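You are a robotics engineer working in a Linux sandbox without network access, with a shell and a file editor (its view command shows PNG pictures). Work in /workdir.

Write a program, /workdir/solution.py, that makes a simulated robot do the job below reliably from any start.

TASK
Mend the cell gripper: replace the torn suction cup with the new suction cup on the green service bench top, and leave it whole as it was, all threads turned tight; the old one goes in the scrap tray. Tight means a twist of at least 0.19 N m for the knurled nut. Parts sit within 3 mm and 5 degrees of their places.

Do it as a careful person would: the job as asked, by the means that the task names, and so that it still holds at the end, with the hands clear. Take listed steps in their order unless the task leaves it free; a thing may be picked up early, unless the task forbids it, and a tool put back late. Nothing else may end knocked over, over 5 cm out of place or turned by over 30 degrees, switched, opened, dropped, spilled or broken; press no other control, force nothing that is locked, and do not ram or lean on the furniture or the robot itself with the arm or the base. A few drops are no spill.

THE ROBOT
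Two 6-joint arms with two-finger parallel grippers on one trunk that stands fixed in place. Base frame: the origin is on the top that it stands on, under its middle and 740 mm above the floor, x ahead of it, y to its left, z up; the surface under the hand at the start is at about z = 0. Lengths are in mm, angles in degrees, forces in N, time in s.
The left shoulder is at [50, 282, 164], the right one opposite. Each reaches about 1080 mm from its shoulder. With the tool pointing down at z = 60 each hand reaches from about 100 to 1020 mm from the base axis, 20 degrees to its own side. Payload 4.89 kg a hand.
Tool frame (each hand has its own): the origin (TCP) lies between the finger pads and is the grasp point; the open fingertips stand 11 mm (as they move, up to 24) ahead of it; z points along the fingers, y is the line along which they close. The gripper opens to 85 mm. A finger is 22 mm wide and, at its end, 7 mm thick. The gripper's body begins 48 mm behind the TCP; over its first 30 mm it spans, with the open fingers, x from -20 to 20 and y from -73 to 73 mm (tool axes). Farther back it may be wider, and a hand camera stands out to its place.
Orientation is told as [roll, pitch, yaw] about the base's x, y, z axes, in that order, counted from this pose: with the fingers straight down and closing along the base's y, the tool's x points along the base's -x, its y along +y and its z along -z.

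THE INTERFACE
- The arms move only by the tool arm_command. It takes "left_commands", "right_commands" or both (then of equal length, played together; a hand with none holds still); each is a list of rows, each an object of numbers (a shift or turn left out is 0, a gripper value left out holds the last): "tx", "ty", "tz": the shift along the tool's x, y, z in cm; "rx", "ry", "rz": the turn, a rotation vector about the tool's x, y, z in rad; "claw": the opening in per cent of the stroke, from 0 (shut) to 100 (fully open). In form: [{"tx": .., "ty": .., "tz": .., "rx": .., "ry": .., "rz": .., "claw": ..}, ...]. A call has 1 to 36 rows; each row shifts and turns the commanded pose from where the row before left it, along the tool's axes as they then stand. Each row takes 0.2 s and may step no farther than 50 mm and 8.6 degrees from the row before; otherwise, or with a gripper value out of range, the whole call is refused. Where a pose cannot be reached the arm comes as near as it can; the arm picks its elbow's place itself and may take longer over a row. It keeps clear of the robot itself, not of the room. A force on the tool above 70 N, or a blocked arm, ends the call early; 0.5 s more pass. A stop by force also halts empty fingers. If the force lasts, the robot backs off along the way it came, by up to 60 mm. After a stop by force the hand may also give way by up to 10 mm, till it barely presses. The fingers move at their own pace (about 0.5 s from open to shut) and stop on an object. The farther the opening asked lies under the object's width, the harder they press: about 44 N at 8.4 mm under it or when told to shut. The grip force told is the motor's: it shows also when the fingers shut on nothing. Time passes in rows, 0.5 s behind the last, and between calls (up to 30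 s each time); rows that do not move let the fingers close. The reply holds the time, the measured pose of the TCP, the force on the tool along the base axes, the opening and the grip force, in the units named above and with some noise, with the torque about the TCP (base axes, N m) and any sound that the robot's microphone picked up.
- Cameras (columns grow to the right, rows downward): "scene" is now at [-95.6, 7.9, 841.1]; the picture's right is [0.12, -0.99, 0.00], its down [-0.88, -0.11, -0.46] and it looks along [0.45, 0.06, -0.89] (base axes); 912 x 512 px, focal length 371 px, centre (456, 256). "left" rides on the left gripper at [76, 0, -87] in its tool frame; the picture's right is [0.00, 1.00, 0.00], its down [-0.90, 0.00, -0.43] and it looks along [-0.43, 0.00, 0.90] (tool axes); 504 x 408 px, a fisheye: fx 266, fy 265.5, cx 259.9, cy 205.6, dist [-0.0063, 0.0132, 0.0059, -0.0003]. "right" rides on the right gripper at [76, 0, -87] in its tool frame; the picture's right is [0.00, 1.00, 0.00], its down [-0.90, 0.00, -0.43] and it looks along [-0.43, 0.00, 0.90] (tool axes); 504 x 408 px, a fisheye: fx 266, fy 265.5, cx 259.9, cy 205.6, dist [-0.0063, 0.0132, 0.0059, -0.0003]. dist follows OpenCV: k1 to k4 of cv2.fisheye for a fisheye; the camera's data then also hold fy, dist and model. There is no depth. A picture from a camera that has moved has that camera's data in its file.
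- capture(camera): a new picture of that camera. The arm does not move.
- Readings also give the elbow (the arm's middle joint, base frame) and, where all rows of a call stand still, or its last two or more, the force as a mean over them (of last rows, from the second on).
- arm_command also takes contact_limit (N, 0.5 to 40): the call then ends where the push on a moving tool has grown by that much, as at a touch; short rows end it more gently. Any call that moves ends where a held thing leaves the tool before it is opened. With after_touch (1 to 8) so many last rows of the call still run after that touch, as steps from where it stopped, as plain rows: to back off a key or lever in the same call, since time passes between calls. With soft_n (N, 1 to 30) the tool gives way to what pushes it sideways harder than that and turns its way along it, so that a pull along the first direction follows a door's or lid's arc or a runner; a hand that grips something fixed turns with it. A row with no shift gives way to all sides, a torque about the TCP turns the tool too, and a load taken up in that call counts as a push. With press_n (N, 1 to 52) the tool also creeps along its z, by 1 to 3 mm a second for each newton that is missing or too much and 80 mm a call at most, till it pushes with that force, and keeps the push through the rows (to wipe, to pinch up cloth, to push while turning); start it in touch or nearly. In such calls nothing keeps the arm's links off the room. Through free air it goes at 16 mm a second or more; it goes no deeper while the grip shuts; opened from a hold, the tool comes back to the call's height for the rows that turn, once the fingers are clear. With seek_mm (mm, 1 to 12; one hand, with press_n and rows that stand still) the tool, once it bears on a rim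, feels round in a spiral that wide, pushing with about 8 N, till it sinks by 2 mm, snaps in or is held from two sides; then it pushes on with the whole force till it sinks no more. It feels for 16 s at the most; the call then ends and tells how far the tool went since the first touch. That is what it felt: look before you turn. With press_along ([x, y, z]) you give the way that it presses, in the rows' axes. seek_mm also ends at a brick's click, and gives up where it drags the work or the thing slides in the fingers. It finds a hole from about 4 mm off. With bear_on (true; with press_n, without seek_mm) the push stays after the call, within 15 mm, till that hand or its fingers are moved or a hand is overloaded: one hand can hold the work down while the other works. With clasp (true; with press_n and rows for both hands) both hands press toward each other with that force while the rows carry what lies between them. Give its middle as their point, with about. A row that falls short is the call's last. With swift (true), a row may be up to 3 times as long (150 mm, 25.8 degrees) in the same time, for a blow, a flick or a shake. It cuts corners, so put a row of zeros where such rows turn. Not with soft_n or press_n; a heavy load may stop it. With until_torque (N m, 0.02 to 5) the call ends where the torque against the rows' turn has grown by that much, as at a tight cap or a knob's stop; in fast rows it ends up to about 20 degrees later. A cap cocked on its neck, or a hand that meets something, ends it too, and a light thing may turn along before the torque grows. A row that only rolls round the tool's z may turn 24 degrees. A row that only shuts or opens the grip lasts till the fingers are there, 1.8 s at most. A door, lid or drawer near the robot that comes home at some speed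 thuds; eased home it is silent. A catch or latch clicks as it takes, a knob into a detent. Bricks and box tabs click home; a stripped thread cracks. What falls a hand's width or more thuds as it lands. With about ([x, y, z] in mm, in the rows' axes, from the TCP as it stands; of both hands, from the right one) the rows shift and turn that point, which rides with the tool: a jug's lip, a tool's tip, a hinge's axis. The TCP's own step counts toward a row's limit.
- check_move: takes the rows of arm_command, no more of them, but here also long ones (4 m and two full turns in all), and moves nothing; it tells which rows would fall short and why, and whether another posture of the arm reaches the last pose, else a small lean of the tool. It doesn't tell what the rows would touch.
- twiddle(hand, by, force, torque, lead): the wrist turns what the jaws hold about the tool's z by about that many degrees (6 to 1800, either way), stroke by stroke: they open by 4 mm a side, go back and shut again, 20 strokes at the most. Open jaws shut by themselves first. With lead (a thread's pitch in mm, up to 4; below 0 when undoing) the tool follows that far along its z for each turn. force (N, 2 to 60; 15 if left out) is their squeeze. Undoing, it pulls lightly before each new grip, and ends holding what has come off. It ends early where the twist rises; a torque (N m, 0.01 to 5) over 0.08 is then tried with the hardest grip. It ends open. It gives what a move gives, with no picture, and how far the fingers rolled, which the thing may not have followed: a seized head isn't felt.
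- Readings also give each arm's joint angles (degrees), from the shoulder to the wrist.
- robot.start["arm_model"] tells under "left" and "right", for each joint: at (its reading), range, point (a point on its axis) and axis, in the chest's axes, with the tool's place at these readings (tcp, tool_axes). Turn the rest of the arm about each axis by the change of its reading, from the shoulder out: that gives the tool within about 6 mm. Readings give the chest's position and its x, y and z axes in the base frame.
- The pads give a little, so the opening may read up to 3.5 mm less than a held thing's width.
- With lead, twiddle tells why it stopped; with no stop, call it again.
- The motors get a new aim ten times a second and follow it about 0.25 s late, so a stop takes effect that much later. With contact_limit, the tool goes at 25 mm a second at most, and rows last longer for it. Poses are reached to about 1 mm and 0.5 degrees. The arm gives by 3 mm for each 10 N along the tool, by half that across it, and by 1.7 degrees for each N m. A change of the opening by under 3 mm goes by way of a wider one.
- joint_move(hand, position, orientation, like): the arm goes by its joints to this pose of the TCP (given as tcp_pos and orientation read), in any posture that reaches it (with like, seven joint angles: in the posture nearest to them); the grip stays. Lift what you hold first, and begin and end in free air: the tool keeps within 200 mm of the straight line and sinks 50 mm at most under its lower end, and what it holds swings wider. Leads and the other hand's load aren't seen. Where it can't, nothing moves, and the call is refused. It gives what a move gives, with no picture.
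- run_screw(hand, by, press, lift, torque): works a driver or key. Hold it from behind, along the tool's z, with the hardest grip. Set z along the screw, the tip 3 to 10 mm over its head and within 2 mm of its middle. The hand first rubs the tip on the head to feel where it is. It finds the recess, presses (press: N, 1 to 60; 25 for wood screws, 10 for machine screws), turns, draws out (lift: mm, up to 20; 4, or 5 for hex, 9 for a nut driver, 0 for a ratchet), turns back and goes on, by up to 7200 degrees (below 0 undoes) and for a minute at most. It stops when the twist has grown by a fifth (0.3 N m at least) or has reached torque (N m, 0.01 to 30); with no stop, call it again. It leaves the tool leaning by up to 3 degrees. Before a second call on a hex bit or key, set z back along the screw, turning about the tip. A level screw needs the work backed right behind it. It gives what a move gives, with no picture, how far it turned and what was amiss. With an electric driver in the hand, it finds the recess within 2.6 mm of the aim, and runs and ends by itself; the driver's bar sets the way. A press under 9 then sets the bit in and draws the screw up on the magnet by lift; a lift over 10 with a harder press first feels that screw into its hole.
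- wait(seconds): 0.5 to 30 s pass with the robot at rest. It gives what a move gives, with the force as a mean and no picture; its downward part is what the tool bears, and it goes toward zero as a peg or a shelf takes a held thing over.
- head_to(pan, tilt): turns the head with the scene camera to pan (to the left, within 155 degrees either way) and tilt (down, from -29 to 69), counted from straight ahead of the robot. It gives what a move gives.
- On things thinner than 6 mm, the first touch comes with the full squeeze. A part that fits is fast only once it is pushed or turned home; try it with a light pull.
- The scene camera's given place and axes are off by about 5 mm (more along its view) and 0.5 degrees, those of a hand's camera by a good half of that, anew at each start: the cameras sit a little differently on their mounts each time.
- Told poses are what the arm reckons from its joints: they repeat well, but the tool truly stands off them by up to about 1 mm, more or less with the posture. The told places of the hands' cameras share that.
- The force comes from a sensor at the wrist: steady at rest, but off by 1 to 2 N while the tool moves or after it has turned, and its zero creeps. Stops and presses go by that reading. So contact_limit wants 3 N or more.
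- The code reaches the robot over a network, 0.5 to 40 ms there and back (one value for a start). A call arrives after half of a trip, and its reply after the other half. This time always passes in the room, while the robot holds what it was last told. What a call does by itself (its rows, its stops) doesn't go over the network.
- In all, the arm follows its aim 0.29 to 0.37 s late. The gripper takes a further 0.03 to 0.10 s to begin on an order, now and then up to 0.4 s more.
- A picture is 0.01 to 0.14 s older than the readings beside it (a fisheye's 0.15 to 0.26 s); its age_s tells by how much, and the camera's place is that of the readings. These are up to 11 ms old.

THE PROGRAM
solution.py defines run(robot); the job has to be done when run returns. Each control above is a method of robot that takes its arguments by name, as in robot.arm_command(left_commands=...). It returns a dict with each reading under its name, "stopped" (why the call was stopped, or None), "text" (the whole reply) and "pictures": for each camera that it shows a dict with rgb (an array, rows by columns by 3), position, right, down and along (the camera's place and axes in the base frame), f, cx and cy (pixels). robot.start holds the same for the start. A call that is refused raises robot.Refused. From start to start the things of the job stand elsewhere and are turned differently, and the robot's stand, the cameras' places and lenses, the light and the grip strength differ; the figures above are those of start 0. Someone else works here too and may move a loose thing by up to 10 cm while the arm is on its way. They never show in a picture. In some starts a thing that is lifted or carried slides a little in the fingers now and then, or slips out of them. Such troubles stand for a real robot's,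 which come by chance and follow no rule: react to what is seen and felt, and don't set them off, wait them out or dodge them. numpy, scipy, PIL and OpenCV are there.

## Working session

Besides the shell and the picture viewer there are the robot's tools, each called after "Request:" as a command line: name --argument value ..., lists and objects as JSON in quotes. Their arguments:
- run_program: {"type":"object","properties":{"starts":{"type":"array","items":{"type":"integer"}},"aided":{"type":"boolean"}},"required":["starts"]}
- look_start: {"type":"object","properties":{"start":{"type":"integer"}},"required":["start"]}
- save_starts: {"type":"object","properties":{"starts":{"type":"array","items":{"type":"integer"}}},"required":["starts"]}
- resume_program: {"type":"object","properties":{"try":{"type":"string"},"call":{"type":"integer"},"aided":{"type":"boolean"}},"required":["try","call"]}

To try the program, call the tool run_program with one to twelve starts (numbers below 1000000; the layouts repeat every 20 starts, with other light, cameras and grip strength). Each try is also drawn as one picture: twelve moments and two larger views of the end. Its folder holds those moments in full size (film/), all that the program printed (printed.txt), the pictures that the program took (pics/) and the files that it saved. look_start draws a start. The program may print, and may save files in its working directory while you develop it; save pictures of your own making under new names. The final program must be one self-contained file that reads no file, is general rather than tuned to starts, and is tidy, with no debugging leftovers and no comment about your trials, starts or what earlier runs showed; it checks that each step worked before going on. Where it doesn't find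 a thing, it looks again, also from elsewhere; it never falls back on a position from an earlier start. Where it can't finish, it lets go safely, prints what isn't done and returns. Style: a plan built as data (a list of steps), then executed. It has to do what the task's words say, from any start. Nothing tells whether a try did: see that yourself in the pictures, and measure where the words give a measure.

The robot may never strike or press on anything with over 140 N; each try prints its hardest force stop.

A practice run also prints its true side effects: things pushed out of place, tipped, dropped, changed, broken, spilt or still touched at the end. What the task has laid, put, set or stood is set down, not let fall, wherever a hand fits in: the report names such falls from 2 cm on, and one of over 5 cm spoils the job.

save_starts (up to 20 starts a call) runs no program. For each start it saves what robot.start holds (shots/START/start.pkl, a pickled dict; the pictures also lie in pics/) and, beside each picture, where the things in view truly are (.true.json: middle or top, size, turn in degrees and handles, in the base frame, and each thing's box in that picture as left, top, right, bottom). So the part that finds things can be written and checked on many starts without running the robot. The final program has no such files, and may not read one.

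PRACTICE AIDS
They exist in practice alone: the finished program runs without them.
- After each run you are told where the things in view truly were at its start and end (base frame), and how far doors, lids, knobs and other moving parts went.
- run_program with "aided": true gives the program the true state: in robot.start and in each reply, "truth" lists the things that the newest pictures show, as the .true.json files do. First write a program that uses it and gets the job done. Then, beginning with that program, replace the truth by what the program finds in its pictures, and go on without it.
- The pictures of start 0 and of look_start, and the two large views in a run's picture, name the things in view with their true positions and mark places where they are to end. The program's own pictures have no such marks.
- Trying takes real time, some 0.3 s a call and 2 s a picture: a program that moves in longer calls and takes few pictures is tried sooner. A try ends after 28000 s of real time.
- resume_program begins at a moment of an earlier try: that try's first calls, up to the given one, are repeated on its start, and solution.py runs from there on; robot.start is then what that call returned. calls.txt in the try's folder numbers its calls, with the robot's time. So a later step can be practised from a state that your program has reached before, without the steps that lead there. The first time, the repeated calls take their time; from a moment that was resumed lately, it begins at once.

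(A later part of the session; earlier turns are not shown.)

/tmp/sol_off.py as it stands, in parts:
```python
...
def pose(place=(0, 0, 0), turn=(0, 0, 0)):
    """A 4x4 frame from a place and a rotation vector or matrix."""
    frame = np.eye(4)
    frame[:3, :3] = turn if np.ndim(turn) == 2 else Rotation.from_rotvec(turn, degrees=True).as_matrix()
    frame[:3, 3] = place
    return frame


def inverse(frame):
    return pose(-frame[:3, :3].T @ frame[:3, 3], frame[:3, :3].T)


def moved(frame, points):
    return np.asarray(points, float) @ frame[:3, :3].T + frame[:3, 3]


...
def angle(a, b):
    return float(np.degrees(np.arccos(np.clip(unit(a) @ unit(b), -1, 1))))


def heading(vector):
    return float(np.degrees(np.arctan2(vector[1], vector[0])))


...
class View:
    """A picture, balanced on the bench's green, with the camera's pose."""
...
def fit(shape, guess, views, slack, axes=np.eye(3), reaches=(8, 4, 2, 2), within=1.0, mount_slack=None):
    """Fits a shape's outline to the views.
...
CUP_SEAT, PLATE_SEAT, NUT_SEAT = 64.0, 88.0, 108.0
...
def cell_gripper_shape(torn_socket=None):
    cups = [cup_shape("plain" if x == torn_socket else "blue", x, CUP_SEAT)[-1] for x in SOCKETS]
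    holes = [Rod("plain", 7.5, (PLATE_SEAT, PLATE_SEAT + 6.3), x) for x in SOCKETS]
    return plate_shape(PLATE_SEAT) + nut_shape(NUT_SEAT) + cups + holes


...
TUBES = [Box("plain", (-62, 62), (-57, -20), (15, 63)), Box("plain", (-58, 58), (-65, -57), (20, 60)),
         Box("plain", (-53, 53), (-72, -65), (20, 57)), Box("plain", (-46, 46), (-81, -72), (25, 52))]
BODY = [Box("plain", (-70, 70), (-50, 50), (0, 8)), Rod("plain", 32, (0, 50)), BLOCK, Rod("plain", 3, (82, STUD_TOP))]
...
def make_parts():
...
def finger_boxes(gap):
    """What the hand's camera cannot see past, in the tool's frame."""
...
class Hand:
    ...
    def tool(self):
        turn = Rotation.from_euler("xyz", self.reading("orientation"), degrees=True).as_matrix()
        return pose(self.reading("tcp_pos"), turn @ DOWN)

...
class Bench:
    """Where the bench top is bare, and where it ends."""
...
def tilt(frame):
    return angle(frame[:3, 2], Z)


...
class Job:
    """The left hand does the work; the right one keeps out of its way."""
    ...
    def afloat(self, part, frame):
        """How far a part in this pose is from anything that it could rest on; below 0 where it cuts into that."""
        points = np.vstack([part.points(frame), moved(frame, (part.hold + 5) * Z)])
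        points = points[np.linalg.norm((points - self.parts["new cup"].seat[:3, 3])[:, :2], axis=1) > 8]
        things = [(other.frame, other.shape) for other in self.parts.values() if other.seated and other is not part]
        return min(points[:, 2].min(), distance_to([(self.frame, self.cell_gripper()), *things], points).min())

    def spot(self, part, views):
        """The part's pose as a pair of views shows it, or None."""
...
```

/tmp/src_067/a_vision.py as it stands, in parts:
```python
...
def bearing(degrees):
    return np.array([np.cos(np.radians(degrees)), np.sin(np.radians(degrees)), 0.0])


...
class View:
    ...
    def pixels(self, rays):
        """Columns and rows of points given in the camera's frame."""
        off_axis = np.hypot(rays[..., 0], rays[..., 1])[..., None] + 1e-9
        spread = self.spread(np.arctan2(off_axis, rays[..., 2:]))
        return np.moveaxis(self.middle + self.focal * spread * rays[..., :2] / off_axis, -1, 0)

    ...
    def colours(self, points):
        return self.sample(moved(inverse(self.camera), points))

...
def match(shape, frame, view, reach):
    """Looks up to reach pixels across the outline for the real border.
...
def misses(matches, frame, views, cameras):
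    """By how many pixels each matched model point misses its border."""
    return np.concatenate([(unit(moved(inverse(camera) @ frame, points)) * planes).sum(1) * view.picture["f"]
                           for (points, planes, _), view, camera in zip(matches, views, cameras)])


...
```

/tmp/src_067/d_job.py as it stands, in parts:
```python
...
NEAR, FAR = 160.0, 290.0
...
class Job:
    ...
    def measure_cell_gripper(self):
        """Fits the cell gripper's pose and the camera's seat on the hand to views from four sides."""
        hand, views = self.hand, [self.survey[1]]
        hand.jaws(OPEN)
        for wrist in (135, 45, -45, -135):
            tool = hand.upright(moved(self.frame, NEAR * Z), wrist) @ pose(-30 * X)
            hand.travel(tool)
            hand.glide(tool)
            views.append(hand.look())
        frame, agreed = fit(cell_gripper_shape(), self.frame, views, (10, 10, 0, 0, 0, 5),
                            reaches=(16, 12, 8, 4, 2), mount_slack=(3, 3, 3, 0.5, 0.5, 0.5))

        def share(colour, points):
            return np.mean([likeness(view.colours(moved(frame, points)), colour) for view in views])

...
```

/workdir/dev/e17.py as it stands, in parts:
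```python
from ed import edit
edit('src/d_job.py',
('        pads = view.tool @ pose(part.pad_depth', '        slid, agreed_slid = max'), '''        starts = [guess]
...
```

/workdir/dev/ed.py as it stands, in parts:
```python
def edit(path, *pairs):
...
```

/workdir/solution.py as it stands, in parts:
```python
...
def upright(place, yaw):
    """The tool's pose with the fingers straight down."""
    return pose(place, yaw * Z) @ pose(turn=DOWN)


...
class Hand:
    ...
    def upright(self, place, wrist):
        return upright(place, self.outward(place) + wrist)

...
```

View /workdir/runs/067_start1018/film.png

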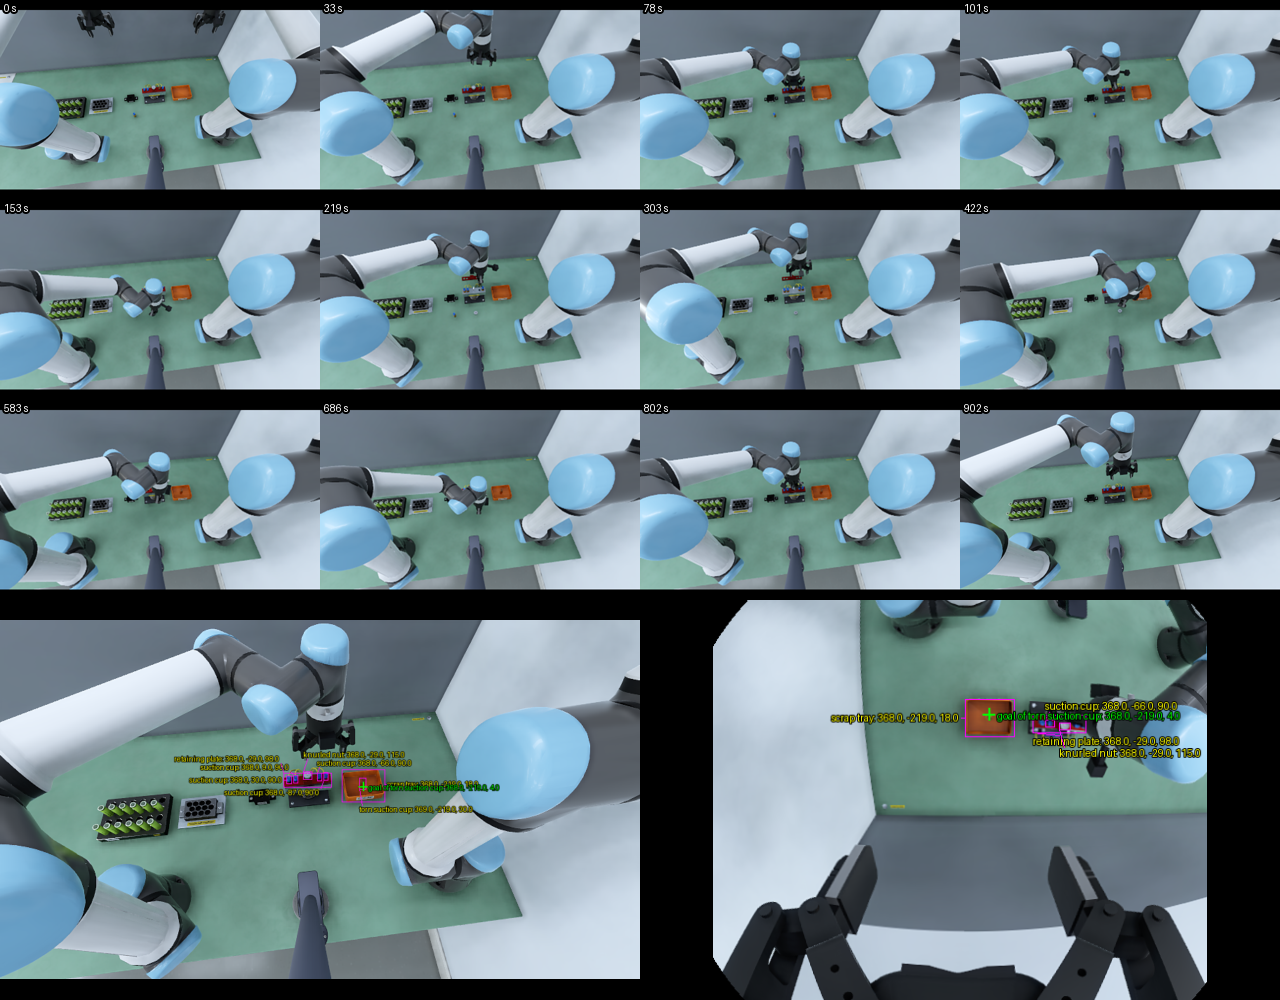

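```bash
cd /workdir/runs/067_start1018; ls; ls pics | grep png | tr '\n' ' '; grep -n capture calls.txt | cut -c1-60 | tr '\n' ';'; sed -n 250,256p calls.txt | cut -c1-250; cat /workdir/dev/sheet.py
```

```text
calls.txt
film
film.png
pics
printed.txt
solution.py
000_left.png 000_right.png 000_scene.png 005_left.png 012_left.png 019_left.png 025_left.png 032_left.png 040_left.png 043_left.png 048_left.png 051_left.png 056_left.png 059_left.png 125_left.png 147_left.png 159_left.png 162_left.png 178_left.png 190_left.png 193_left.png 199_left.png 202_left.png 208_left.png 212_left.png 220_left.png 230_left.png 243_left.png 246_left.png 251_left.png 254_left.png 263_left.png 273_left.png 287_left.png 290_left.png 294_left.png 297_left.png 306_left.png 317_left.png 328_left.png 331_left.png 339_left.png 350_left.png 361_left.png 364_left.png 372_left.png 382_left.png 394_left.png 397_left.png 404_left.png 415_left.png 428_left.png 431_left.png 438_left.png 449_left.png 460_left.png 463_left.png 471_left.png 481_left.png 494_left.png 497_left.png 504_left.png 515_left.png 526_left.png 529_left.png 536_left.png 546_left.png 559_left.png 562_left.png 700_left.png 703_left.png 4:4 5.5 s capture;10:10 11.6 s capture;16:16 16.5 s capture;22:22 21.5 s capture;28:28 26.4 s capture;34:34 33.3 s capture;37:37 35.4 s capture;41:41 41.4 s capture;44:44 43.4 s capture;48:48 50.5 s capture;51:51 52.5 s capture;103:103 153.6 s capture;122:122 187.3 s capture;133:133 200.5 s capture;136:136 202.6 s capture;150:150 226.2 s capture;161:161 240.4 s capture;164:164 242.5 s capture;169:169 247.8 s capture;172:172 249.9 s capture;178:178 257.1 s capture;181:181 259.2 s capture;188:188 273.9 s capture;197:197 287.6 s capture;209:209 303.8 s capture;212:212 305.8 s capture;217:217 311.0 s capture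;220:220 313.1 s capture;228:228 324.8 s capture;237:237 339.1 s capture;250:250 359.5 s capture;253:253 361.6 s capture;257:257 365.2 s capture;260:260 367.3 s capture;268:268 379.3 s capture;278:278 401.5 s capture;289:289 414.1 s capture;292:292 416.2 s capture;299:299 427.4 s capture;309:309 449.1 s capture;320:320 461.3 s capture;323:323 463.4 s capture;330:330 474.4 s capture;340:340 496.0 s capture;351:351 508.6 s capture;354:354 510.6 s capture;361:361 521.8 s capture;371:371 542.7 s capture;383:383 556.0 s capture;386:386 558.2 s capture;393:393 569.3 s capture;403:403 590.6 s capture;414:414 603.2 s capture;417:417 605.4 s capture;424:424 616.5 s capture;434:434 638.0 s capture;446:446 651.6 s capture;449:449 653.7 s capture;456:456 664.6 s capture;466:466 687.0 s capture;477:477 699.6 s capture;480:480 701.6 s capture;487:487 713.6 s capture;496:496 725.4 s capture;509:509 743.0 s capture;512:512 745.1 s capture;646:646 897.7 s capture;649:649 899.8 s capture;250 359.5 s capture
251 360.6 s arm_command
252 361.6 s wait
253 361.6 s capture
254 363.4 s arm_command
255 364.2 s arm_command
256 365.2 s wait
import sys,pickle,numpy as np,cv2
# usage: sheet.py out scale cols files...
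out,scale,cols=sys.argv[1],float(sys.argv[2]),int(sys.argv[3])
ims=[]
for f in sys.argv[4:]:
    im=pickle.load(open(f,'rb'))['rgb'][:,:,::-1].copy() if f.endswith('pkl') else cv2.imread(f)
    im=cv2.resize(im,None,fx=scale,fy=scale,interpolation=cv2.INTER_CUBIC if scale>1 else cv2.INTER_AREA)
    cv2.putText(im,'/'.join([x for x in f.split('/') if x not in('pics','runs','film')][-2:]),(5,15),0,0.5,(0,255,255),1)
    ims.append(im)
h=max(i.shape[0] for i in ims);w=max(i.shape[1] for i in ims)
rows=(len(ims)+cols-1)//cols
W=np.zeros((rows*h,cols*w,3),np.uint8)
for k,i in enumerate(ims): W[k//cols*h:k//cols*h+i.shape[0],k%cols*w:k%cols*w+i.shape[1]]=i
cv2.imwrite(out,W)
```

```bash
cd /workdir/runs/067_start1018/pics; python3 /workdir/dev/sheet.py /tmp/s.png 0.8 4 287_left.png 294_left.png 297_left.png 306_left.png 317_left.png 328_left.png 331_left.png 339_left.png 361_left.png 372_left.png 526_left.png 536_left.png; cat 294_left.json; cat /workdir/dev/off805.py
```

```text
{"position": [267.1, 10.9, 247.1], "right": [-0.0006, -1.0, -0.0047], "down": [-0.9012, -0.0015, 0.4334], "along": [-0.4334, 0.0044, -0.9012], "f": 266.0, "cx": 259.9, "cy": 205.6, "fy": 265.5, "dist": [-0.0063, 0.0132, 0.0059, -0.0003], "model": "fisheye", "age_s": 0.236}import sys, json; sys.path.insert(0,'/tmp')
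import sol_off as S
from sol_off import *
from PIL import Image
np.set_printoptions(suppress=True, precision=1, linewidth=200)
def load(n, cam='left'):
    f='/workdir/runs/054_start805/pics/%03d_%s.'%(n,cam)
    p=json.load(open(f+'json')); p['rgb']=np.array(Image.open(f+'png').convert('RGB'))
    v=View(p)
    if cam=='left':
        c=pose((76,0,-87), Rotation.from_matrix(np.array([[0,1,0],[-.903,0,-.43],[-.43,0,.903]]).T).as_matrix())
        v.tool=v.told@inverse(c); v.screens=[(v.tool,finger_boxes(85))]
    return v
frame=pose((368,21,0),90*Z)
views=[load(0,'scene')]+[load(n) for n in (5,12,19,26,33,40,43)]
b=Bench(views,[(frame,BODY+TUBES)])
for y in (-200,-100,0,34,100,200,300): print(y, on_grid(b.to_edge, np.array([[x,y,0] for x in (600,660,677,690,700,710,720)])))
pl=make_parts()['plate']; vs=[load(149),load(152)]
for place in sightings(vs,'red',4200):
    print('patch',place)
    for rest in pl.rests:
        for st in guesses(pl,rest,8,place,vs)[:2]:
            f,a=fit(pl.shape,st,vs,(6,6,8,12,12,8)); print(rest, moved(f,10*Z), round(tilt(f)), round(heading(f[:3,0])), round(a,2), pl.points(f)[:,2].min())
for v in vs: print([(r,s) for r,s in v.blobs('red')])
print('--- with the mount fitted')
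mv=[load(n) for n in (5,12,19,26,33)]
fr,a=fit(cell_gripper_shape(), frame, mv, (10, 10, 0, 0, 0, 5), reaches=(16, 12, 8, 4, 2), mount_slack=(3, 3, 3, 0.5, 0.5, 0.5))
fr,a=fit(cell_gripper_shape(-38.2), fr, mv, (3, 3, 0, 0, 0, 2), reaches=(3, 2, 2), mount_slack=(2, 2, 2, 0.4, 0.4, 0.4))
mount=inverse(mv[0].told)@mv[0].camera; print(fr[:3,3],a)
j=Job.__new__(Job); j.parts=make_parts(); j.frame=fr; j.bench=b; j.sound_cups=[-58.6,38.2,58.6]
for n,s in {"nut": (0, 0, NUT_SEAT), "plate": (0, 0, PLATE_SEAT),"torn cup": (-38.2, 0, CUP_SEAT), "new cup": (-38.2, 0, CUP_SEAT)}.items(): j.parts[n].seat=fr@pose(s)
pl=j.parts['plate']; pl.frame=pose((528,19,0),90*Z)
_f=S.fit
def f2(*a,**k):
    r=_f(*a,**k); print('   fit',moved(r[0],10*Z),round(tilt(r[0])),round(r[1],2),'afloat %.1f'%j.afloat(pl,r[0])); return r
S.fit=f2
for pair in ((149,152),(166,170),(174,177)):
    vs=[load(n) for n in pair]
    for v in vs: v.camera=v.told@mount
    print(pair, j.spot(pl,vs))
```

View /tmp/s.png

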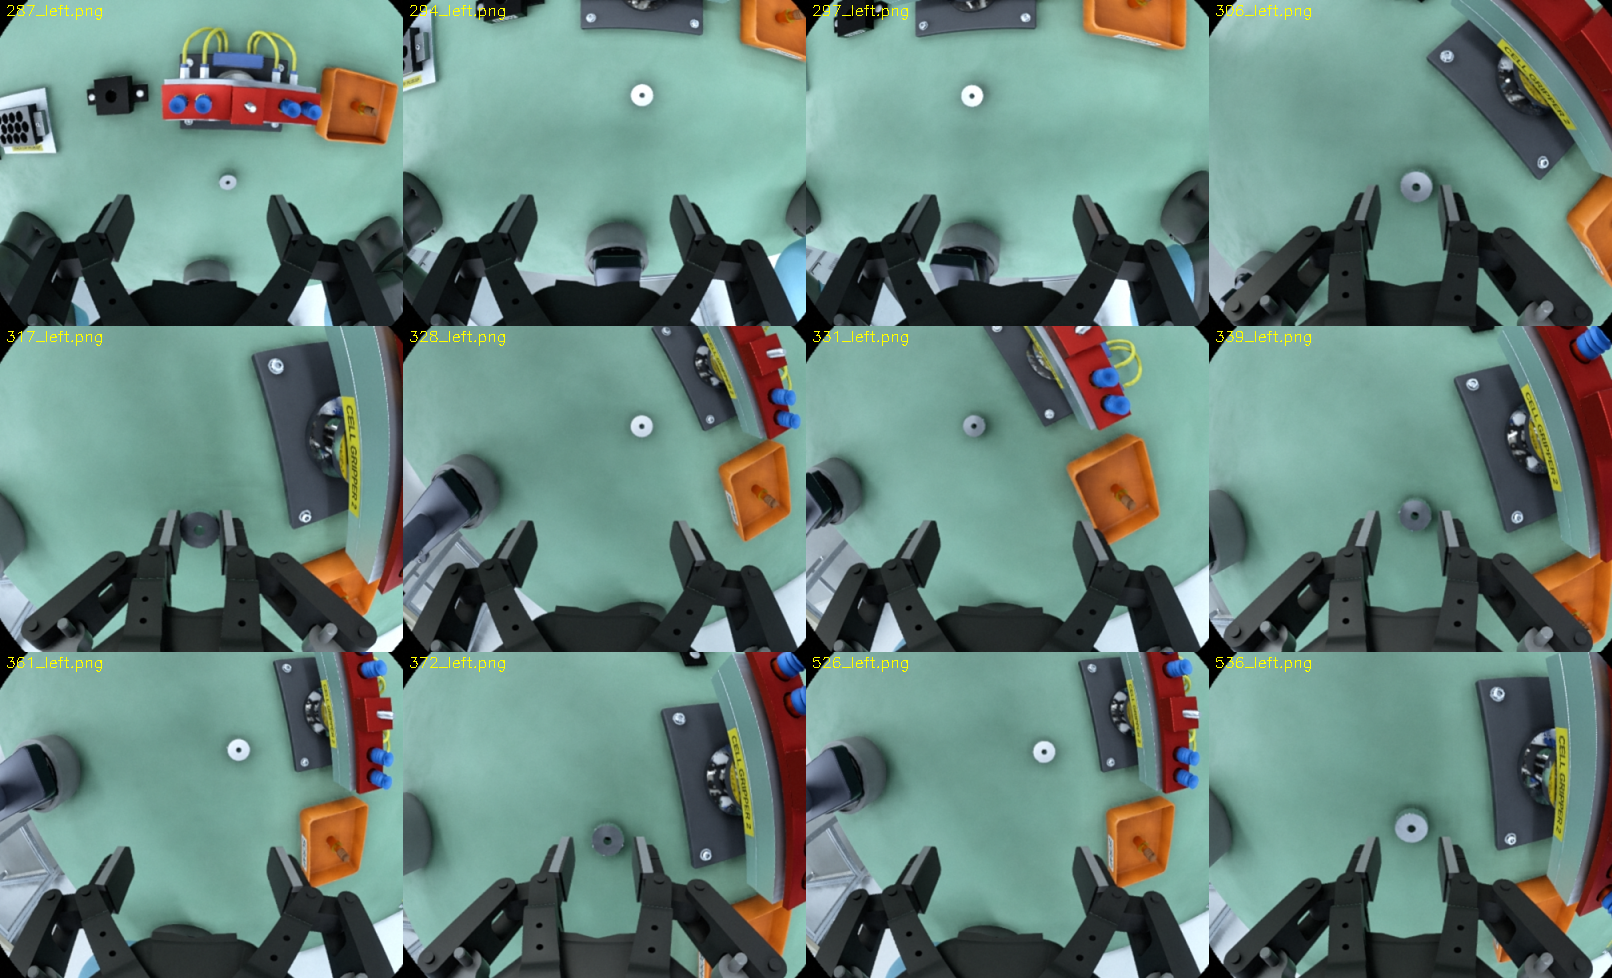

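```bash
cd /workdir; cat src/[a-d]_*.py > /tmp/sol_off.py; cat > dev/off1018.py <<'EOF'
import sys, json; sys.path.insert(0,'/tmp')
import sol_off as S
from sol_off import *
from PIL import Image
np.set_printoptions(suppress=True, precision=1, linewidth=200)
def load(n, cam='left'):
    f='/workdir/runs/067_start1018/pics/%03d_%s.'%(n,cam)
    p=json.load(open(f+'json')); p['rgb']=np.array(Image.open(f+'png').convert('RGB'))
    v=View(p)
    if cam=='left':
        c=pose((76,0,-87), Rotation.from_matrix(np.array([[0,1,0],[-.903,0,-.43],[-.43,0,.903]]).T).as_matrix())
        v.tool=v.told@inverse(c); v.screens=[(v.tool,finger_boxes(85))]
    return v
frame=pose((368,-29,0),90*Z)
views=[load(0,'scene')]+[load(n) for n in (5,12,19,25,32,40,43)]
b=Bench(views,[(frame,BODY+TUBES)])
mv=[load(n) for n in (5,12,19,25,32)]
fr,a=fit(cell_gripper_shape(), frame, mv, (10, 10, 0, 0, 0, 5), reaches=(16, 12, 8, 4, 2), mount_slack=(3, 3, 3, 0.5, 0.5, 0.5))
fr,a=fit(cell_gripper_shape(-38.2), fr, mv, (3, 3, 0, 0, 0, 2), reaches=(3, 2, 2), mount_slack=(2, 2, 2, 0.4, 0.4, 0.4))
mount=inverse(mv[0].told)@mv[0].camera; print(fr[:3,3],a, mount[:3,3])
j=Job.__new__(Job); j.parts=make_parts(); j.frame=fr; j.bench=b; j.sound_cups=[-58.6,38.2,58.6]
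for n,s in {"nut": (0, 0, NUT_SEAT), "plate": (0, 0, PLATE_SEAT),"torn cup": (-38.2, 0, CUP_SEAT), "new cup": (-38.2, 0, CUP_SEAT)}.items(): j.parts[n].seat=fr@pose(s)
pl=j.parts['nut']; pl.frame=pose((240,-28,0),90*Z)
_f=S.fit
def f2(*a,**k):
    r=_f(*a,**k)
    if r[1]>.4: print('   fit from tilt',round(tilt(a[1])),'->',moved(r[0],10*Z),round(tilt(r[0]),1),round(r[1],2),'afloat %.1f'%j.afloat(pl,r[0]))
    return r
S.fit=f2
for pair in ((294,297),(328,331),(361,364),(394,397),(526,529)):
    vs=[load(n) for n in pair]
    for v in vs: v.camera=v.told@mount
    f=j.spot(pl,vs); print(pair, f[:3,3], tilt(f))
for n in (306,317,339,372,404,536): t=load(n).tool; print(n,t[:3,3],angle(t[:3,2],-Z))
EOF
python3 dev/off1018.py
```

```text
[368.2 -30.2   0. ] 0.9085833914863922 [ 4.2 -0.4 -6.7]
   fit from tilt 0 -> [240.7 -27.8   9.5] 2.4 0.67 afloat -0.8
   fit from tilt 0 -> [240.7 -27.8   9.5] 2.3 0.67 afloat -0.8
   fit from tilt 40 -> [239.9 -26.8  11.7] 15.9 0.7 afloat 0.2
   fit from tilt 40 -> [240.3 -27.1  10.2] 7.3 0.67 afloat -0.6
   fit from tilt 90 -> [240.  -26.7  18.9] 34.7 0.61 afloat 6.8
   fit from tilt 180 -> [240.7 -27.7   9.7] 177.4 0.68 afloat 4.1
(294, 297) [241.1 -24.4   1.9] 15.851541544232017
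   fit from tilt 0 -> [249.4 -56.3   8.9] 1.2 0.67 afloat -1.2
   fit from tilt 40 -> [249.3 -55.9  10.4] 19.2 0.72 afloat -1.3
   fit from tilt 40 -> [249.1 -55.9  10.6] 19.2 0.7 afloat -1.1
   fit from tilt 90 -> [245.8 -58.8   7.6] 33.1 0.7 afloat -4.5
   fit from tilt 90 -> [245.9 -58.9   7.6] 34.2 0.67 afloat -4.6
   fit from tilt 180 -> [249.4 -56.2   9.3] 178.5 0.68 afloat 4.0
(328, 331) [249.9 -52.7   2.2] 19.204237781399378
   fit from tilt 0 -> [250.7 -55.5   8.9] 1.1 0.65 afloat -1.2
   fit from tilt 40 -> [250.9 -54.9  10.2] 18.6 0.72 afloat -1.4
   fit from tilt 40 -> [250.7 -54.9  10.5] 18.3 0.73 afloat -1.2
   fit from tilt 90 -> [248.1 -58.8   7.9] 35.2 0.75 afloat -4.3
   fit from tilt 90 -> [247.9 -58.3   9.2] 34.2 0.67 afloat -3.0
   fit from tilt 180 -> [250.8 -55.4   9.2] 178.2 0.65 afloat 3.8
(361, 364) [251.1 -51.8   2.2] 18.334061689381375
   fit from tilt 0 -> [249.3 -58.1   9.4] 2.1 0.67 afloat -0.8
   fit from tilt 40 -> [249.5 -57.6  10.3] 17.9 0.74 afloat -1.3
   fit from tilt 40 -> [249.4 -57.7  10.4] 17.8 0.74 afloat -1.2
   fit from tilt 90 -> [246.4 -61.5   7.5] 34.9 0.68 afloat -4.7
   fit from tilt 90 -> [246.  -61.2   6.3] 34.1 0.71 afloat -5.8
   fit from tilt 180 -> [249.3 -58.1   9.6] 178.0 0.68 afloat 4.2
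(394, 397) [249.7 -54.6   2.1] 17.840404649776783
   fit from tilt 0 -> [249.4 -57.   10.6] 3.3 0.82 afloat 0.2
   fit from tilt 40 -> [249.7 -56.3  11.4] 13.6 0.8 afloat 0.0
   fit from tilt 40 -> [249.6 -56.3  11.3] 13.3 0.8 afloat 0.0
   fit from tilt 90 -> [248.6 -57.   17.2] 32.0 0.66 afloat 5.0
   fit from tilt 90 -> [247.4 -59.5   9.9] 31.0 0.77 afloat -2.3
   fit from tilt 180 -> [249.3 -57.   10.9] 175.4 0.81 afloat 4.9
   fit from tilt 0 -> [249.7 -57.2  10. ] 0.0 0.81 afloat 0.0
(526, 529) [249.7 -57.2   0. ] 0.00011459665254114654
306 [237.9 -31.3  64.5] 15.922694126472702
317 [252.6 -53.   53.2] 0.7490634933599409
339 [247.9 -61.9  63.6] 19.320553921621052
372 [249.9 -61.   63.8] 18.226936926963806
404 [249.2 -63.6  64.5] 17.98985903754227
536 [250.1 -58.1  63. ] 0.3165663732734969
```

```bash
cd /workdir; cat >> dev/off1018.py <<'EOF'
S.fit=_f
for pair,c in (((294,297),(240.7,-27.8)),((328,331),(249.4,-56.3)),((361,364),(250.7,-55.5)),((526,529),(249.7,-57.2))):
    vs=[load(n) for n in pair]
    for v in vs: v.camera=v.told@mount
    f,a=fit(pl.shape,pose((*c,0)),vs,(3,3,.2,0,0,3))
    for v in vs:
        m=match(pl.shape,f,v,2); r=misses([m],f,[v],[v.camera])
        print(pair,round(a,2),len(r),m[2],'mean %.2f sd %.2f'%(r.mean(),r.std()), v.colours(moved(f,[(8,0,15)])), r[:36:2])
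import cv2
ims=[]
for n,c in ((294,(240.7,-27.8)),(297,(240.7,-27.8)),(328,(249.4,-56.3)),(331,(249.4,-56.3)),(361,(250.7,-55.5)),(364,(250.7,-55.5))):
    v=load(n); v.camera=v.told@mount; u,w=v.pixels(moved(inverse(v.camera),np.array([[*c,15.]])))[:,0]; u0,w0=int(u)-22,int(w)-22
    im=cv2.resize(v.picture['rgb'][w0:w0+45,u0:u0+45,::-1],None,fx=6,fy=6,interpolation=cv2.INTER_NEAREST)
    P=v.pixels(moved(inverse(v.camera),np.array([[*c,15.]+12.5*bearing(a) for a in range(0,360,15)]))).T
    for p in P: cv2.circle(im,(int((p[0]-u0+.5)*6),int((p[1]-w0+.5)*6)),1,(0,0,255),-1)
    ims.append(im)
cv2.imwrite('/tmp/s.png',np.hstack(ims))
EOF
python3 dev/off1018.py | tail -8
```

```text
(294, 297) 0.69 72 72 mean 0.03 sd 0.21 [[232.9 225.5 204.5]] [-0.4 -0.1 -0.1  0.  -0.2  0.1  0.1  0.3  0.2  0.4  0.3  0.2  0.   0.1  0.1 -0.  -0.2 -0.1]
(294, 297) 0.69 72 72 mean 0.18 sd 1.33 [[236.8 228.7 208.8]] [ 2.1  1.8  1.5  0.9  0.3 -0.4 -0.9 -1.6 -1.7 -1.7 -1.5 -1.2 -0.4 -0.1  0.6  1.2  1.7  2. ]
(328, 331) 0.68 72 72 mean 0.14 sd 0.20 [[229.4 233.  224.6]] [-0.1 -0.1 -0.  -0.2 -0.1 -0.   0.   0.1  0.1  0.2  0.4  0.4  0.4  0.3  0.3  0.2  0.3  0.1]
(328, 331) 0.68 72 72 mean 0.27 sd 1.53 [[128.2 137.8 136.7]] [ 1.6  2.   2.6  2.4  2.3  1.9  1.2  0.5 -0.3 -0.8 -1.7 -1.8 -2.  -1.7 -1.3 -0.9 -0.2  0.8]
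(361, 364) 0.68 72 72 mean 0.15 sd 0.27 [[227.7 231.1 224.8]] [-0.   0.1 -0.1 -0.  -0.2 -0.1 -0.   0.1  0.1  0.2  0.4  0.4  0.4  0.4  0.5  0.4  0.2  0.1]
(361, 364) 0.68 72 72 mean 0.40 sd 1.33 [[127.4 136.1 136.3]] [ 1.1  2.   2.1  2.4  2.   1.9  1.7  1.3  0.2 -0.2 -1.  -1.2 -1.4 -1.2 -1.2 -0.6 -0.2  0. ]
(526, 529) 0.8 72 72 mean 0.15 sd 0.31 [[226.5 231.6 225.2]] [-0.2 -0.1 -0.2 -0.3 -0.2 -0.2 -0.2  0.   0.2  0.4  0.5  0.6  0.4  0.5  0.5  0.4  0.3  0.1]
(526, 529) 0.8 72 72 mean 0.13 sd 0.95 [[123.7 131.9 132.7]] [ 1.   1.3  1.7  1.7  1.1  0.8  0.9  0.7 -0.5 -0.7 -0.5 -0.8 -1.4 -1.2 -0.6 -0.5 -0.   0.2]
```

View /tmp/s.png

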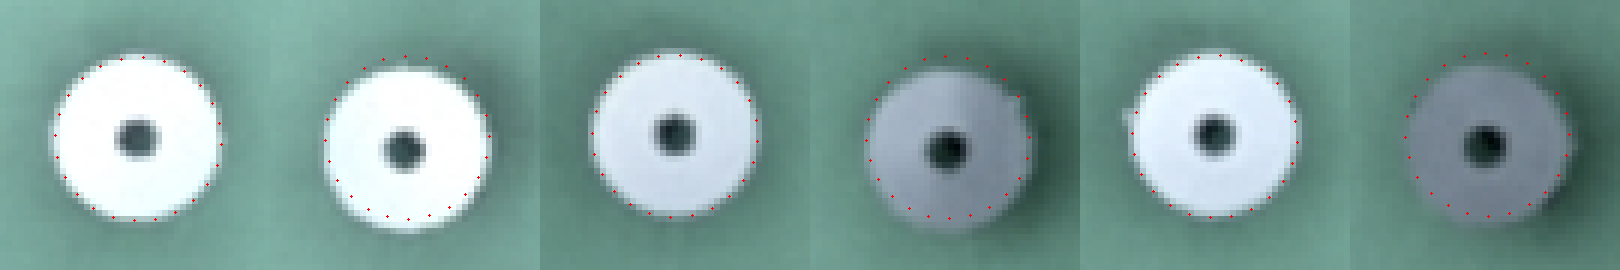

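```bash
cd /workdir; cat dev/edge.py | head -40; cat > dev/cal.py <<'EOF'
import sys, json, glob, re; sys.path.insert(0,'/tmp')
from sol_off import *
from PIL import Image
from multiprocessing import Pool
np.set_printoptions(suppress=True, precision=2, linewidth=200)
def load(f):
    p=json.load(open(f[:-3]+'json')); p['rgb']=np.array(Image.open(f).convert('RGB'))
    v=View(p)
    c=pose((76,0,-87), Rotation.from_matrix(np.array([[0,1,0],[-.903,0,-.43],[-.43,0,.903]]).T).as_matrix())
    v.tool=v.told@inverse(c); v.screens=[(v.tool,finger_boxes(85))]
    return v
def one(d):
    fs=sorted(glob.glob(d+'/pics/*_left.png'))[1:8]
    t=np.mean([load(f).tool[:3,3] for f in fs[1:5]],0)
    true=np.array([round((t[0]-18)/50)*50+18, round((t[1]-21)/50)*50+21,0])
    out=d.split('/')[-1]
    for n,ms in ((5,(.5,.4)),(7,(.5,.4)),(7,(1,1))):
        mv=[load(f) for f in fs[:n]]
        fr,a=fit(cell_gripper_shape(), pose(true,90*Z), mv, (10, 10, 0, 0, 0, 5), reaches=(16, 12, 8, 4, 2), mount_slack=(3, 3, 3, *[ms[0]]*3))
        fr,a=fit(cell_gripper_shape(-38.2), fr, mv, (3, 3, 0, 0, 0, 2), reaches=(3, 2, 2), mount_slack=(2, 2, 2, *[ms[1]]*3))
        m=inverse(mv[0].told)@mv[0].camera
        out+=' | %s yaw %5.2f a %.2f'%((fr[:3,3]-true)[:2],heading(fr[:3,0])-90,a)
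    return out+' mount %s %s'%(m[:3,3],Rotation.from_matrix(m[:3,:3]).as_rotvec(degrees=True))
if __name__=='__main__':
    ds=sorted(d for r in sys.argv[1:] for d in glob.glob(f'/workdir/runs/{r}_*'))
    for o in Pool(2).imap(one,ds): print(o,flush=True)
EOF
OMP_NUM_THREADS=1 python3 dev/cal.py 041 042 054 067
```

```text
import sys, json, glob, pickle; sys.path.insert(0,'/tmp')
from sol_off import *
from PIL import Image
np.set_printoptions(suppress=True, precision=0, linewidth=200)
CX={}
for d in glob.glob('/workdir/shots/*'):
    for f in glob.glob(d+'/**/*.true.json',recursive=True):
        t=json.load(open(f)); t=t if isinstance(t,list) else next(v for v in t.values() if isinstance(v,list))
        for o in t:
            if o['name'].startswith(('knurled','retain')): CX[int(d.split('/')[-1])%20]=o.get('centre',o.get('middle'))[0]
C=pose((76,0,-87), Rotation.from_matrix(np.array([[0,1,0],[-.903,0,-.43],[-.43,0,.903]]).T).as_matrix())
def load(f):
    p=json.load(open(f[:-3]+'json')); p['rgb']=np.array(Image.open(f).convert('RGB')); v=View(p)
    if 'left' in f: v.tool=v.told@inverse(C); v.screens=[(v.tool,finger_boxes(85))]
    return v
out={}
for d in sorted(glob.glob('/workdir/runs/0[45][124]_start[458]*')):
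    n=int(d.split('start')[-1])
    if n%20 not in CX or not glob.glob(d+'/pics/000_scene.json'): continue
    views=[load(d+'/pics/000_scene.png')]+[load(f) for f in sorted(glob.glob(d+'/pics/*_left.png'))[1:8]]
    if len(views)<8: continue
    out[d[-12:]]=(CX[n%20]+330,np.array([v.sees(GRID) for v in views]),np.array([v.colours(GRID) for v in views],np.float16))
pickle.dump(out,open('/tmp/edge.pkl','wb')); print(len(out),CX)
041_start400 | [-1.49 -0.19] yaw -0.39 a 0.93 | [-1.51 -0.15] yaw  0.22 a 0.94 | [-1.51 -0.15] yaw  0.22 a 0.94 mount [-0.71  2.39  0.8 ] [-0.27  0.46 -0.32]
041_start401 | [0.37 0.14] yaw -0.34 a 0.92 | [0.37 0.15] yaw  0.00 a 0.94 | [0.37 0.15] yaw  0.00 a 0.94 mount [-1.29  1.36  1.07] [-0.13  0.16  0.28]
041_start402 | [0.57 0.48] yaw -0.58 a 0.93 | [0.57 0.49] yaw  0.10 a 0.94 | [0.57 0.49] yaw  0.10 a 0.94 mount [-0.25  2.39  0.62] [0.17 0.22 0.08]
041_start403 | [ 0.59 -0.53] yaw -0.02 a 0.93 | [ 0.59 -0.52] yaw  0.05 a 0.94 | [ 0.59 -0.52] yaw  0.05 a 0.94 mount [-2.93 -0.46 -4.24] [ 0.02 -0.06  0.19]
041_start404 | [0.86 0.39] yaw -0.28 a 0.92 | [0.85 0.39] yaw  0.12 a 0.93 | [0.85 0.39] yaw  0.12 a 0.93 mount [-1.38  2.57 -3.85] [-0.05  0.34 -0.02]
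041_start405 | [-0.36 -0.81] yaw -0.02 a 0.92 | [-0.36 -0.81] yaw  0.01 a 0.94 | [-0.36 -0.81] yaw  0.01 a 0.94 mount [ 1.73 -1.8   1.75] [-0.03  0.3   0.27]
041_start406 | [-0.44 -0.17] yaw -0.29 a 0.92 | [-0.43 -0.16] yaw -0.12 a 0.94 | [-0.43 -0.16] yaw -0.12 a 0.94 mount [-0.6   0.33  1.27] [-0.2  -0.25 -0.14]
041_start407 | [-0.27  1.05] yaw -0.23 a 0.93 | [-0.26  1.06] yaw -0.01 a 0.94 | [-0.26  1.06] yaw -0.01 a 0.94 mount [-2.24  3.19 -0.25] [ 0.11 -0.   -0.02]
041_start408 | [ 0.41 -0.56] yaw -0.22 a 0.91 | [ 0.41 -0.55] yaw  0.04 a 0.93 | [ 0.41 -0.55] yaw  0.04 a 0.93 mount [-0.08  2.14 -2.47] [-0.06 -0.3  -0.07]
041_start409 | [-1.16 -0.43] yaw -0.45 a 0.91 | [-1.17 -0.44] yaw -0.21 a 0.93 | [-1.17 -0.44] yaw -0.21 a 0.93 mount [ 0.22 -2.16 -1.22] [0.07 0.34 0.1 ]
041_start410 | [-0.56 -0.04] yaw -0.24 a 0.89 | [-0.57 -0.02] yaw  0.06 a 0.91 | [-0.57 -0.02] yaw  0.06 a 0.91 mount [ 0.83  0.74 -0.03] [-0.36  0.24 -0.1 ]
041_start411 | [-0.37 -0.31] yaw -0.13 a 0.90 | [-0.37 -0.31] yaw -0.02 a 0.92 | [-0.37 -0.31] yaw -0.02 a 0.92 mount [-3.44 -0.81 -0.2 ] [-0.29  0.07 -0.28]
042_start412 | [1.94 0.06] yaw -0.38 a 0.93 | [1.99 0.  ] yaw  0.20 a 0.94 | [1.99 0.  ] yaw  0.20 a 0.94 mount [-4.75 -0.35 -8.48] [ 0.33  0.04 -0.2 ]
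042_start413 | [-0.69  0.12] yaw -0.13 a 0.90 | [-0.68  0.12] yaw -0.19 a 0.92 | [-0.68  0.12] yaw -0.19 a 0.92 mount [-0.15  1.27 -0.5 ] [-0.55  0.17 -0.02]
042_start414 | [ 0.25 -0.4 ] yaw  0.15 a 0.92 | [ 0.28 -0.4 ] yaw -0.27 a 0.94 | [ 0.28 -0.4 ] yaw -0.27 a 0.94 mount [ 3.28  0.51 -1.55] [-0.23 -0.08  0.25]
042_start415 | [-0.06 -0.62] yaw  0.02 a 0.92 | [-0.06 -0.61] yaw  0.03 a 0.93 | [-0.06 -0.61] yaw  0.03 a 0.93 mount [-0.2   1.56 -2.12] [-0.09  0.04  0.48]
042_start416 | [-1.17  0.6 ] yaw -0.19 a 0.90 | [-1.18  0.6 ] yaw -0.10 a 0.92 | [-1.18  0.6 ] yaw -0.10 a 0.92 mount [ 1.34 -3.14  6.02] [-0.11  0.13  0.06]
042_start417 | [-0.12  0.14] yaw  0.14 a 0.92 | [-0.12  0.14] yaw  0.09 a 0.93 | [-0.12  0.14] yaw  0.09 a 0.93 mount [ 1.07 -2.52  0.41] [-0.38  0.25  0.03]
042_start418 | [0.25 0.5 ] yaw  0.07 a 0.92 | [0.25 0.5 ] yaw  0.02 a 0.94 | [0.25 0.5 ] yaw  0.02 a 0.94 mount [2.86 2.41 3.76] [0.15 0.34 0.13]
042_start419 | [-0.71  0.37] yaw  0.14 a 0.91 | [-0.7   0.37] yaw  0.07 a 0.92 | [-0.7   0.37] yaw  0.07 a 0.92 mount [ 2.53  1.66 -1.05] [-0.1  -0.09 -0.17]
042_start520 | [0.26 0.53] yaw  0.11 a 0.91 | [0.27 0.51] yaw -0.06 a 0.93 | [0.27 0.51] yaw -0.06 a 0.93 mount [ 3.92  3.7  -2.1 ] [-0.59 -0.46  0.28]
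042_start521 | [-0.02  1.88] yaw -0.23 a 0.93 | [-0.02  1.88] yaw -0.08 a 0.94 | [-0.02  1.88] yaw -0.08 a 0.94 mount [-0.56 -0.83  3.59] [-0.07  0.27  0.25]
042_start522 | [ 0.08 -0.68] yaw -0.33 a 0.93 | [ 0.06 -0.68] yaw -0.02 a 0.94 | [ 0.06 -0.68] yaw -0.02 a 0.94 mount [ 0.11 -0.57 -1.03] [0.03 0.24 0.15]
042_start527 | [-0.02  0.48] yaw -0.27 a 0.91 | [-0.01  0.49] yaw -0.16 a 0.92 | [-0.01  0.49] yaw -0.16 a 0.92 mount [-2.01 -0.33  3.86] [-0.46 -0.    0.1 ]
054_start800 | [-0.18  0.72] yaw -0.20 a 0.90 | [-0.17  0.72] yaw  0.07 a 0.92 | [-0.17  0.72] yaw  0.08 a 0.92 mount [-1.49 -2.   -4.68] [-0.6   0.31  0.01]
054_start801 | [-0.05 -0.5 ] yaw -0.35 a 0.94 | [-0.06 -0.5 ] yaw -0.14 a 0.94 | [-0.06 -0.5 ] yaw -0.15 a 0.94 mount [ 0.14  2.75 -8.38] [-0.28 -0.11  0.05]
054_start802 | [ 0.01 -0.5 ] yaw -0.20 a 0.93 | [-0.01 -0.48] yaw  0.22 a 0.95 | [-0.01 -0.48] yaw  0.22 a 0.95 mount [0.48 0.61 5.59] [0.02 0.34 0.33]
054_start803 | [-0.34 -0.66] yaw  0.09 a 0.92 | [-0.35 -0.66] yaw -0.12 a 0.94 | [-0.35 -0.66] yaw -0.11 a 0.94 mount [-3.14  2.87 -5.8 ] [-0.28  0.11 -0.1 ]
054_start804 | [-0.47  0.06] yaw -0.47 a 0.91 | [-0.49  0.04] yaw  0.04 a 0.93 | [-0.49  0.04] yaw  0.04 a 0.93 mount [ 0.97 -1.9  -4.41] [-0.26  0.06 -0.16]
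054_start805 | [-0.19 -1.01] yaw  0.53 a 0.92 | [-0.15 -0.99] yaw -0.01 a 0.94 | [-0.15 -0.99] yaw -0.01 a 0.94 mount [ 1.9  -1.71 -4.96] [-0.17  0.14  0.24]
054_start806 | [-0.03 -0.21] yaw -0.23 a 0.93 | [-0.03 -0.2 ] yaw  0.04 a 0.94 | [-0.03 -0.2 ] yaw  0.04 a 0.94 mount [-0.54  2.61  1.95] [-0.13  0.33 -0.05]
054_start807 | [ 0.35 -0.76] yaw -0.56 a 0.93 | [ 0.38 -0.77] yaw  0.06 a 0.93 | [ 0.38 -0.77] yaw  0.06 a 0.93 mount [-2.77 -0.24 -3.76] [ 0.1  -0.14 -0.38]
054_start808 | [-1.12 -0.93] yaw  0.37 a 0.91 | [-1.07 -0.97] yaw -0.28 a 0.93 | [-1.07 -0.97] yaw -0.28 a 0.93 mount [3.51 0.15 2.78] [-0.33  0.09  0.16]
054_start809 | [-0.8  -0.27] yaw -0.53 a 0.90 | [-0.8  -0.25] yaw  0.03 a 0.92 | [-0.8  -0.25] yaw  0.03 a 0.92 mount [-0.62 -2.6   7.03] [-0.23  0.15  0.14]
067_start1010 | [-0.83 -0.69] yaw -0.80 a 0.91 | [-0.82 -0.7 ] yaw -0.08 a 0.93 | [-0.82 -0.7 ] yaw -0.08 a 0.93 mount [-0.13 -3.92  4.5 ] [-0.24 -0.1  -0.11]
067_start1011 | [ 0.13 -0.81] yaw -0.61 a 0.92 | [ 0.16 -0.75] yaw -0.09 a 0.94 | [ 0.16 -0.75] yaw -0.09 a 0.94 mount [-4.66  4.75  0.55] [-0.49  0.14 -0.03]
067_start1012 | [0.31 0.56] yaw -0.19 a 0.92 | [0.3  0.56] yaw  0.07 a 0.93 | [0.3  0.56] yaw  0.07 a 0.93 mount [ 0.89 -1.17  3.79] [ 0.14  0.16 -0.17]
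067_start1013 | [-0.2   0.01] yaw -0.30 a 0.92 | [-0.2   0.01] yaw -0.08 a 0.94 | [-0.2   0.01] yaw -0.08 a 0.94 mount [ 0.46  0.35 -2.01] [-0.02 -0.24  0.12]
067_start1014 | [-0.8  -0.64] yaw  0.06 a 0.93 | [-0.8  -0.64] yaw -0.11 a 0.94 | [-0.8  -0.64] yaw -0.11 a 0.94 mount [-1.19 -1.94 -1.72] [-0.37  0.05  0.12]
067_start1015 | [-0.21  1.25] yaw -0.06 a 0.92 | [-0.21  1.25] yaw  0.06 a 0.93 | [-0.21  1.25] yaw  0.06 a 0.93 mount [-0.46  0.68  0.5 ] [-0.21  0.11 -0.02]
067_start1016 | [-0.81 -0.9 ] yaw  0.03 a 0.92 | [-0.81 -0.9 ] yaw -0.03 a 0.93 | [-0.81 -0.9 ] yaw -0.03 a 0.93 mount [ 0.23  0.01 -7.35] [-0.36  0.1  -0.06]
067_start1017 | [-0.25 -0.27] yaw -0.39 a 0.92 | [-0.25 -0.29] yaw -0.04 a 0.93 | [-0.25 -0.29] yaw -0.04 a 0.93 mount [ 0.29 -1.99 -3.73] [ 0.24 -0.06  0.02]
067_start1018 | [ 0.17 -1.15] yaw  1.39 a 0.91 | [ 0.31 -1.15] yaw -0.02 a 0.93 | [ 0.31 -1.15] yaw -0.02 a 0.93 mount [ 5.59 -0.61 -6.71] [-0.6  -0.06  0.18]
067_start1019 | [ 0.58 -0.03] yaw -0.07 a 0.93 | [ 0.59 -0.02] yaw -0.15 a 0.94 | [ 0.59 -0.02] yaw -0.15 a 0.94 mount [ 1.67  1.64 -3.04] [ 0.1  -0.03  0.02]
```

```bash
cd /workdir; python3 - <<'EOF'
import sys; sys.path.insert(0,'dev')
from ed import edit
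edit('src/d_job.py',
'''to views from four sides."""''','''to views from above and from four sides."""''',
'''        for wrist in (135, 45, -45, -135):
            tool = hand.upright(moved(self.frame, NEAR * Z), wrist) @ pose(-30 * X)
''','''        tools = [upright(self.frame[:3, 3] + (50, y, FAR), 0) for y in (-40, 40)]
        tools += [hand.upright(moved(self.frame, NEAR * Z), wrist) @ pose(-30 * X) for wrist in (135, 45, -45, -135)]
        for tool in tools:
''')
EOF
dev/mk.sh final; awk 'length>120' solution.py; cp solution.py /tmp/final_068.py; cp -r src /tmp/src_068; md5sum solution.py
```

```text
1506 solution.py
cda254c0b953e28f0042e6db14c568e0  solution.py
```

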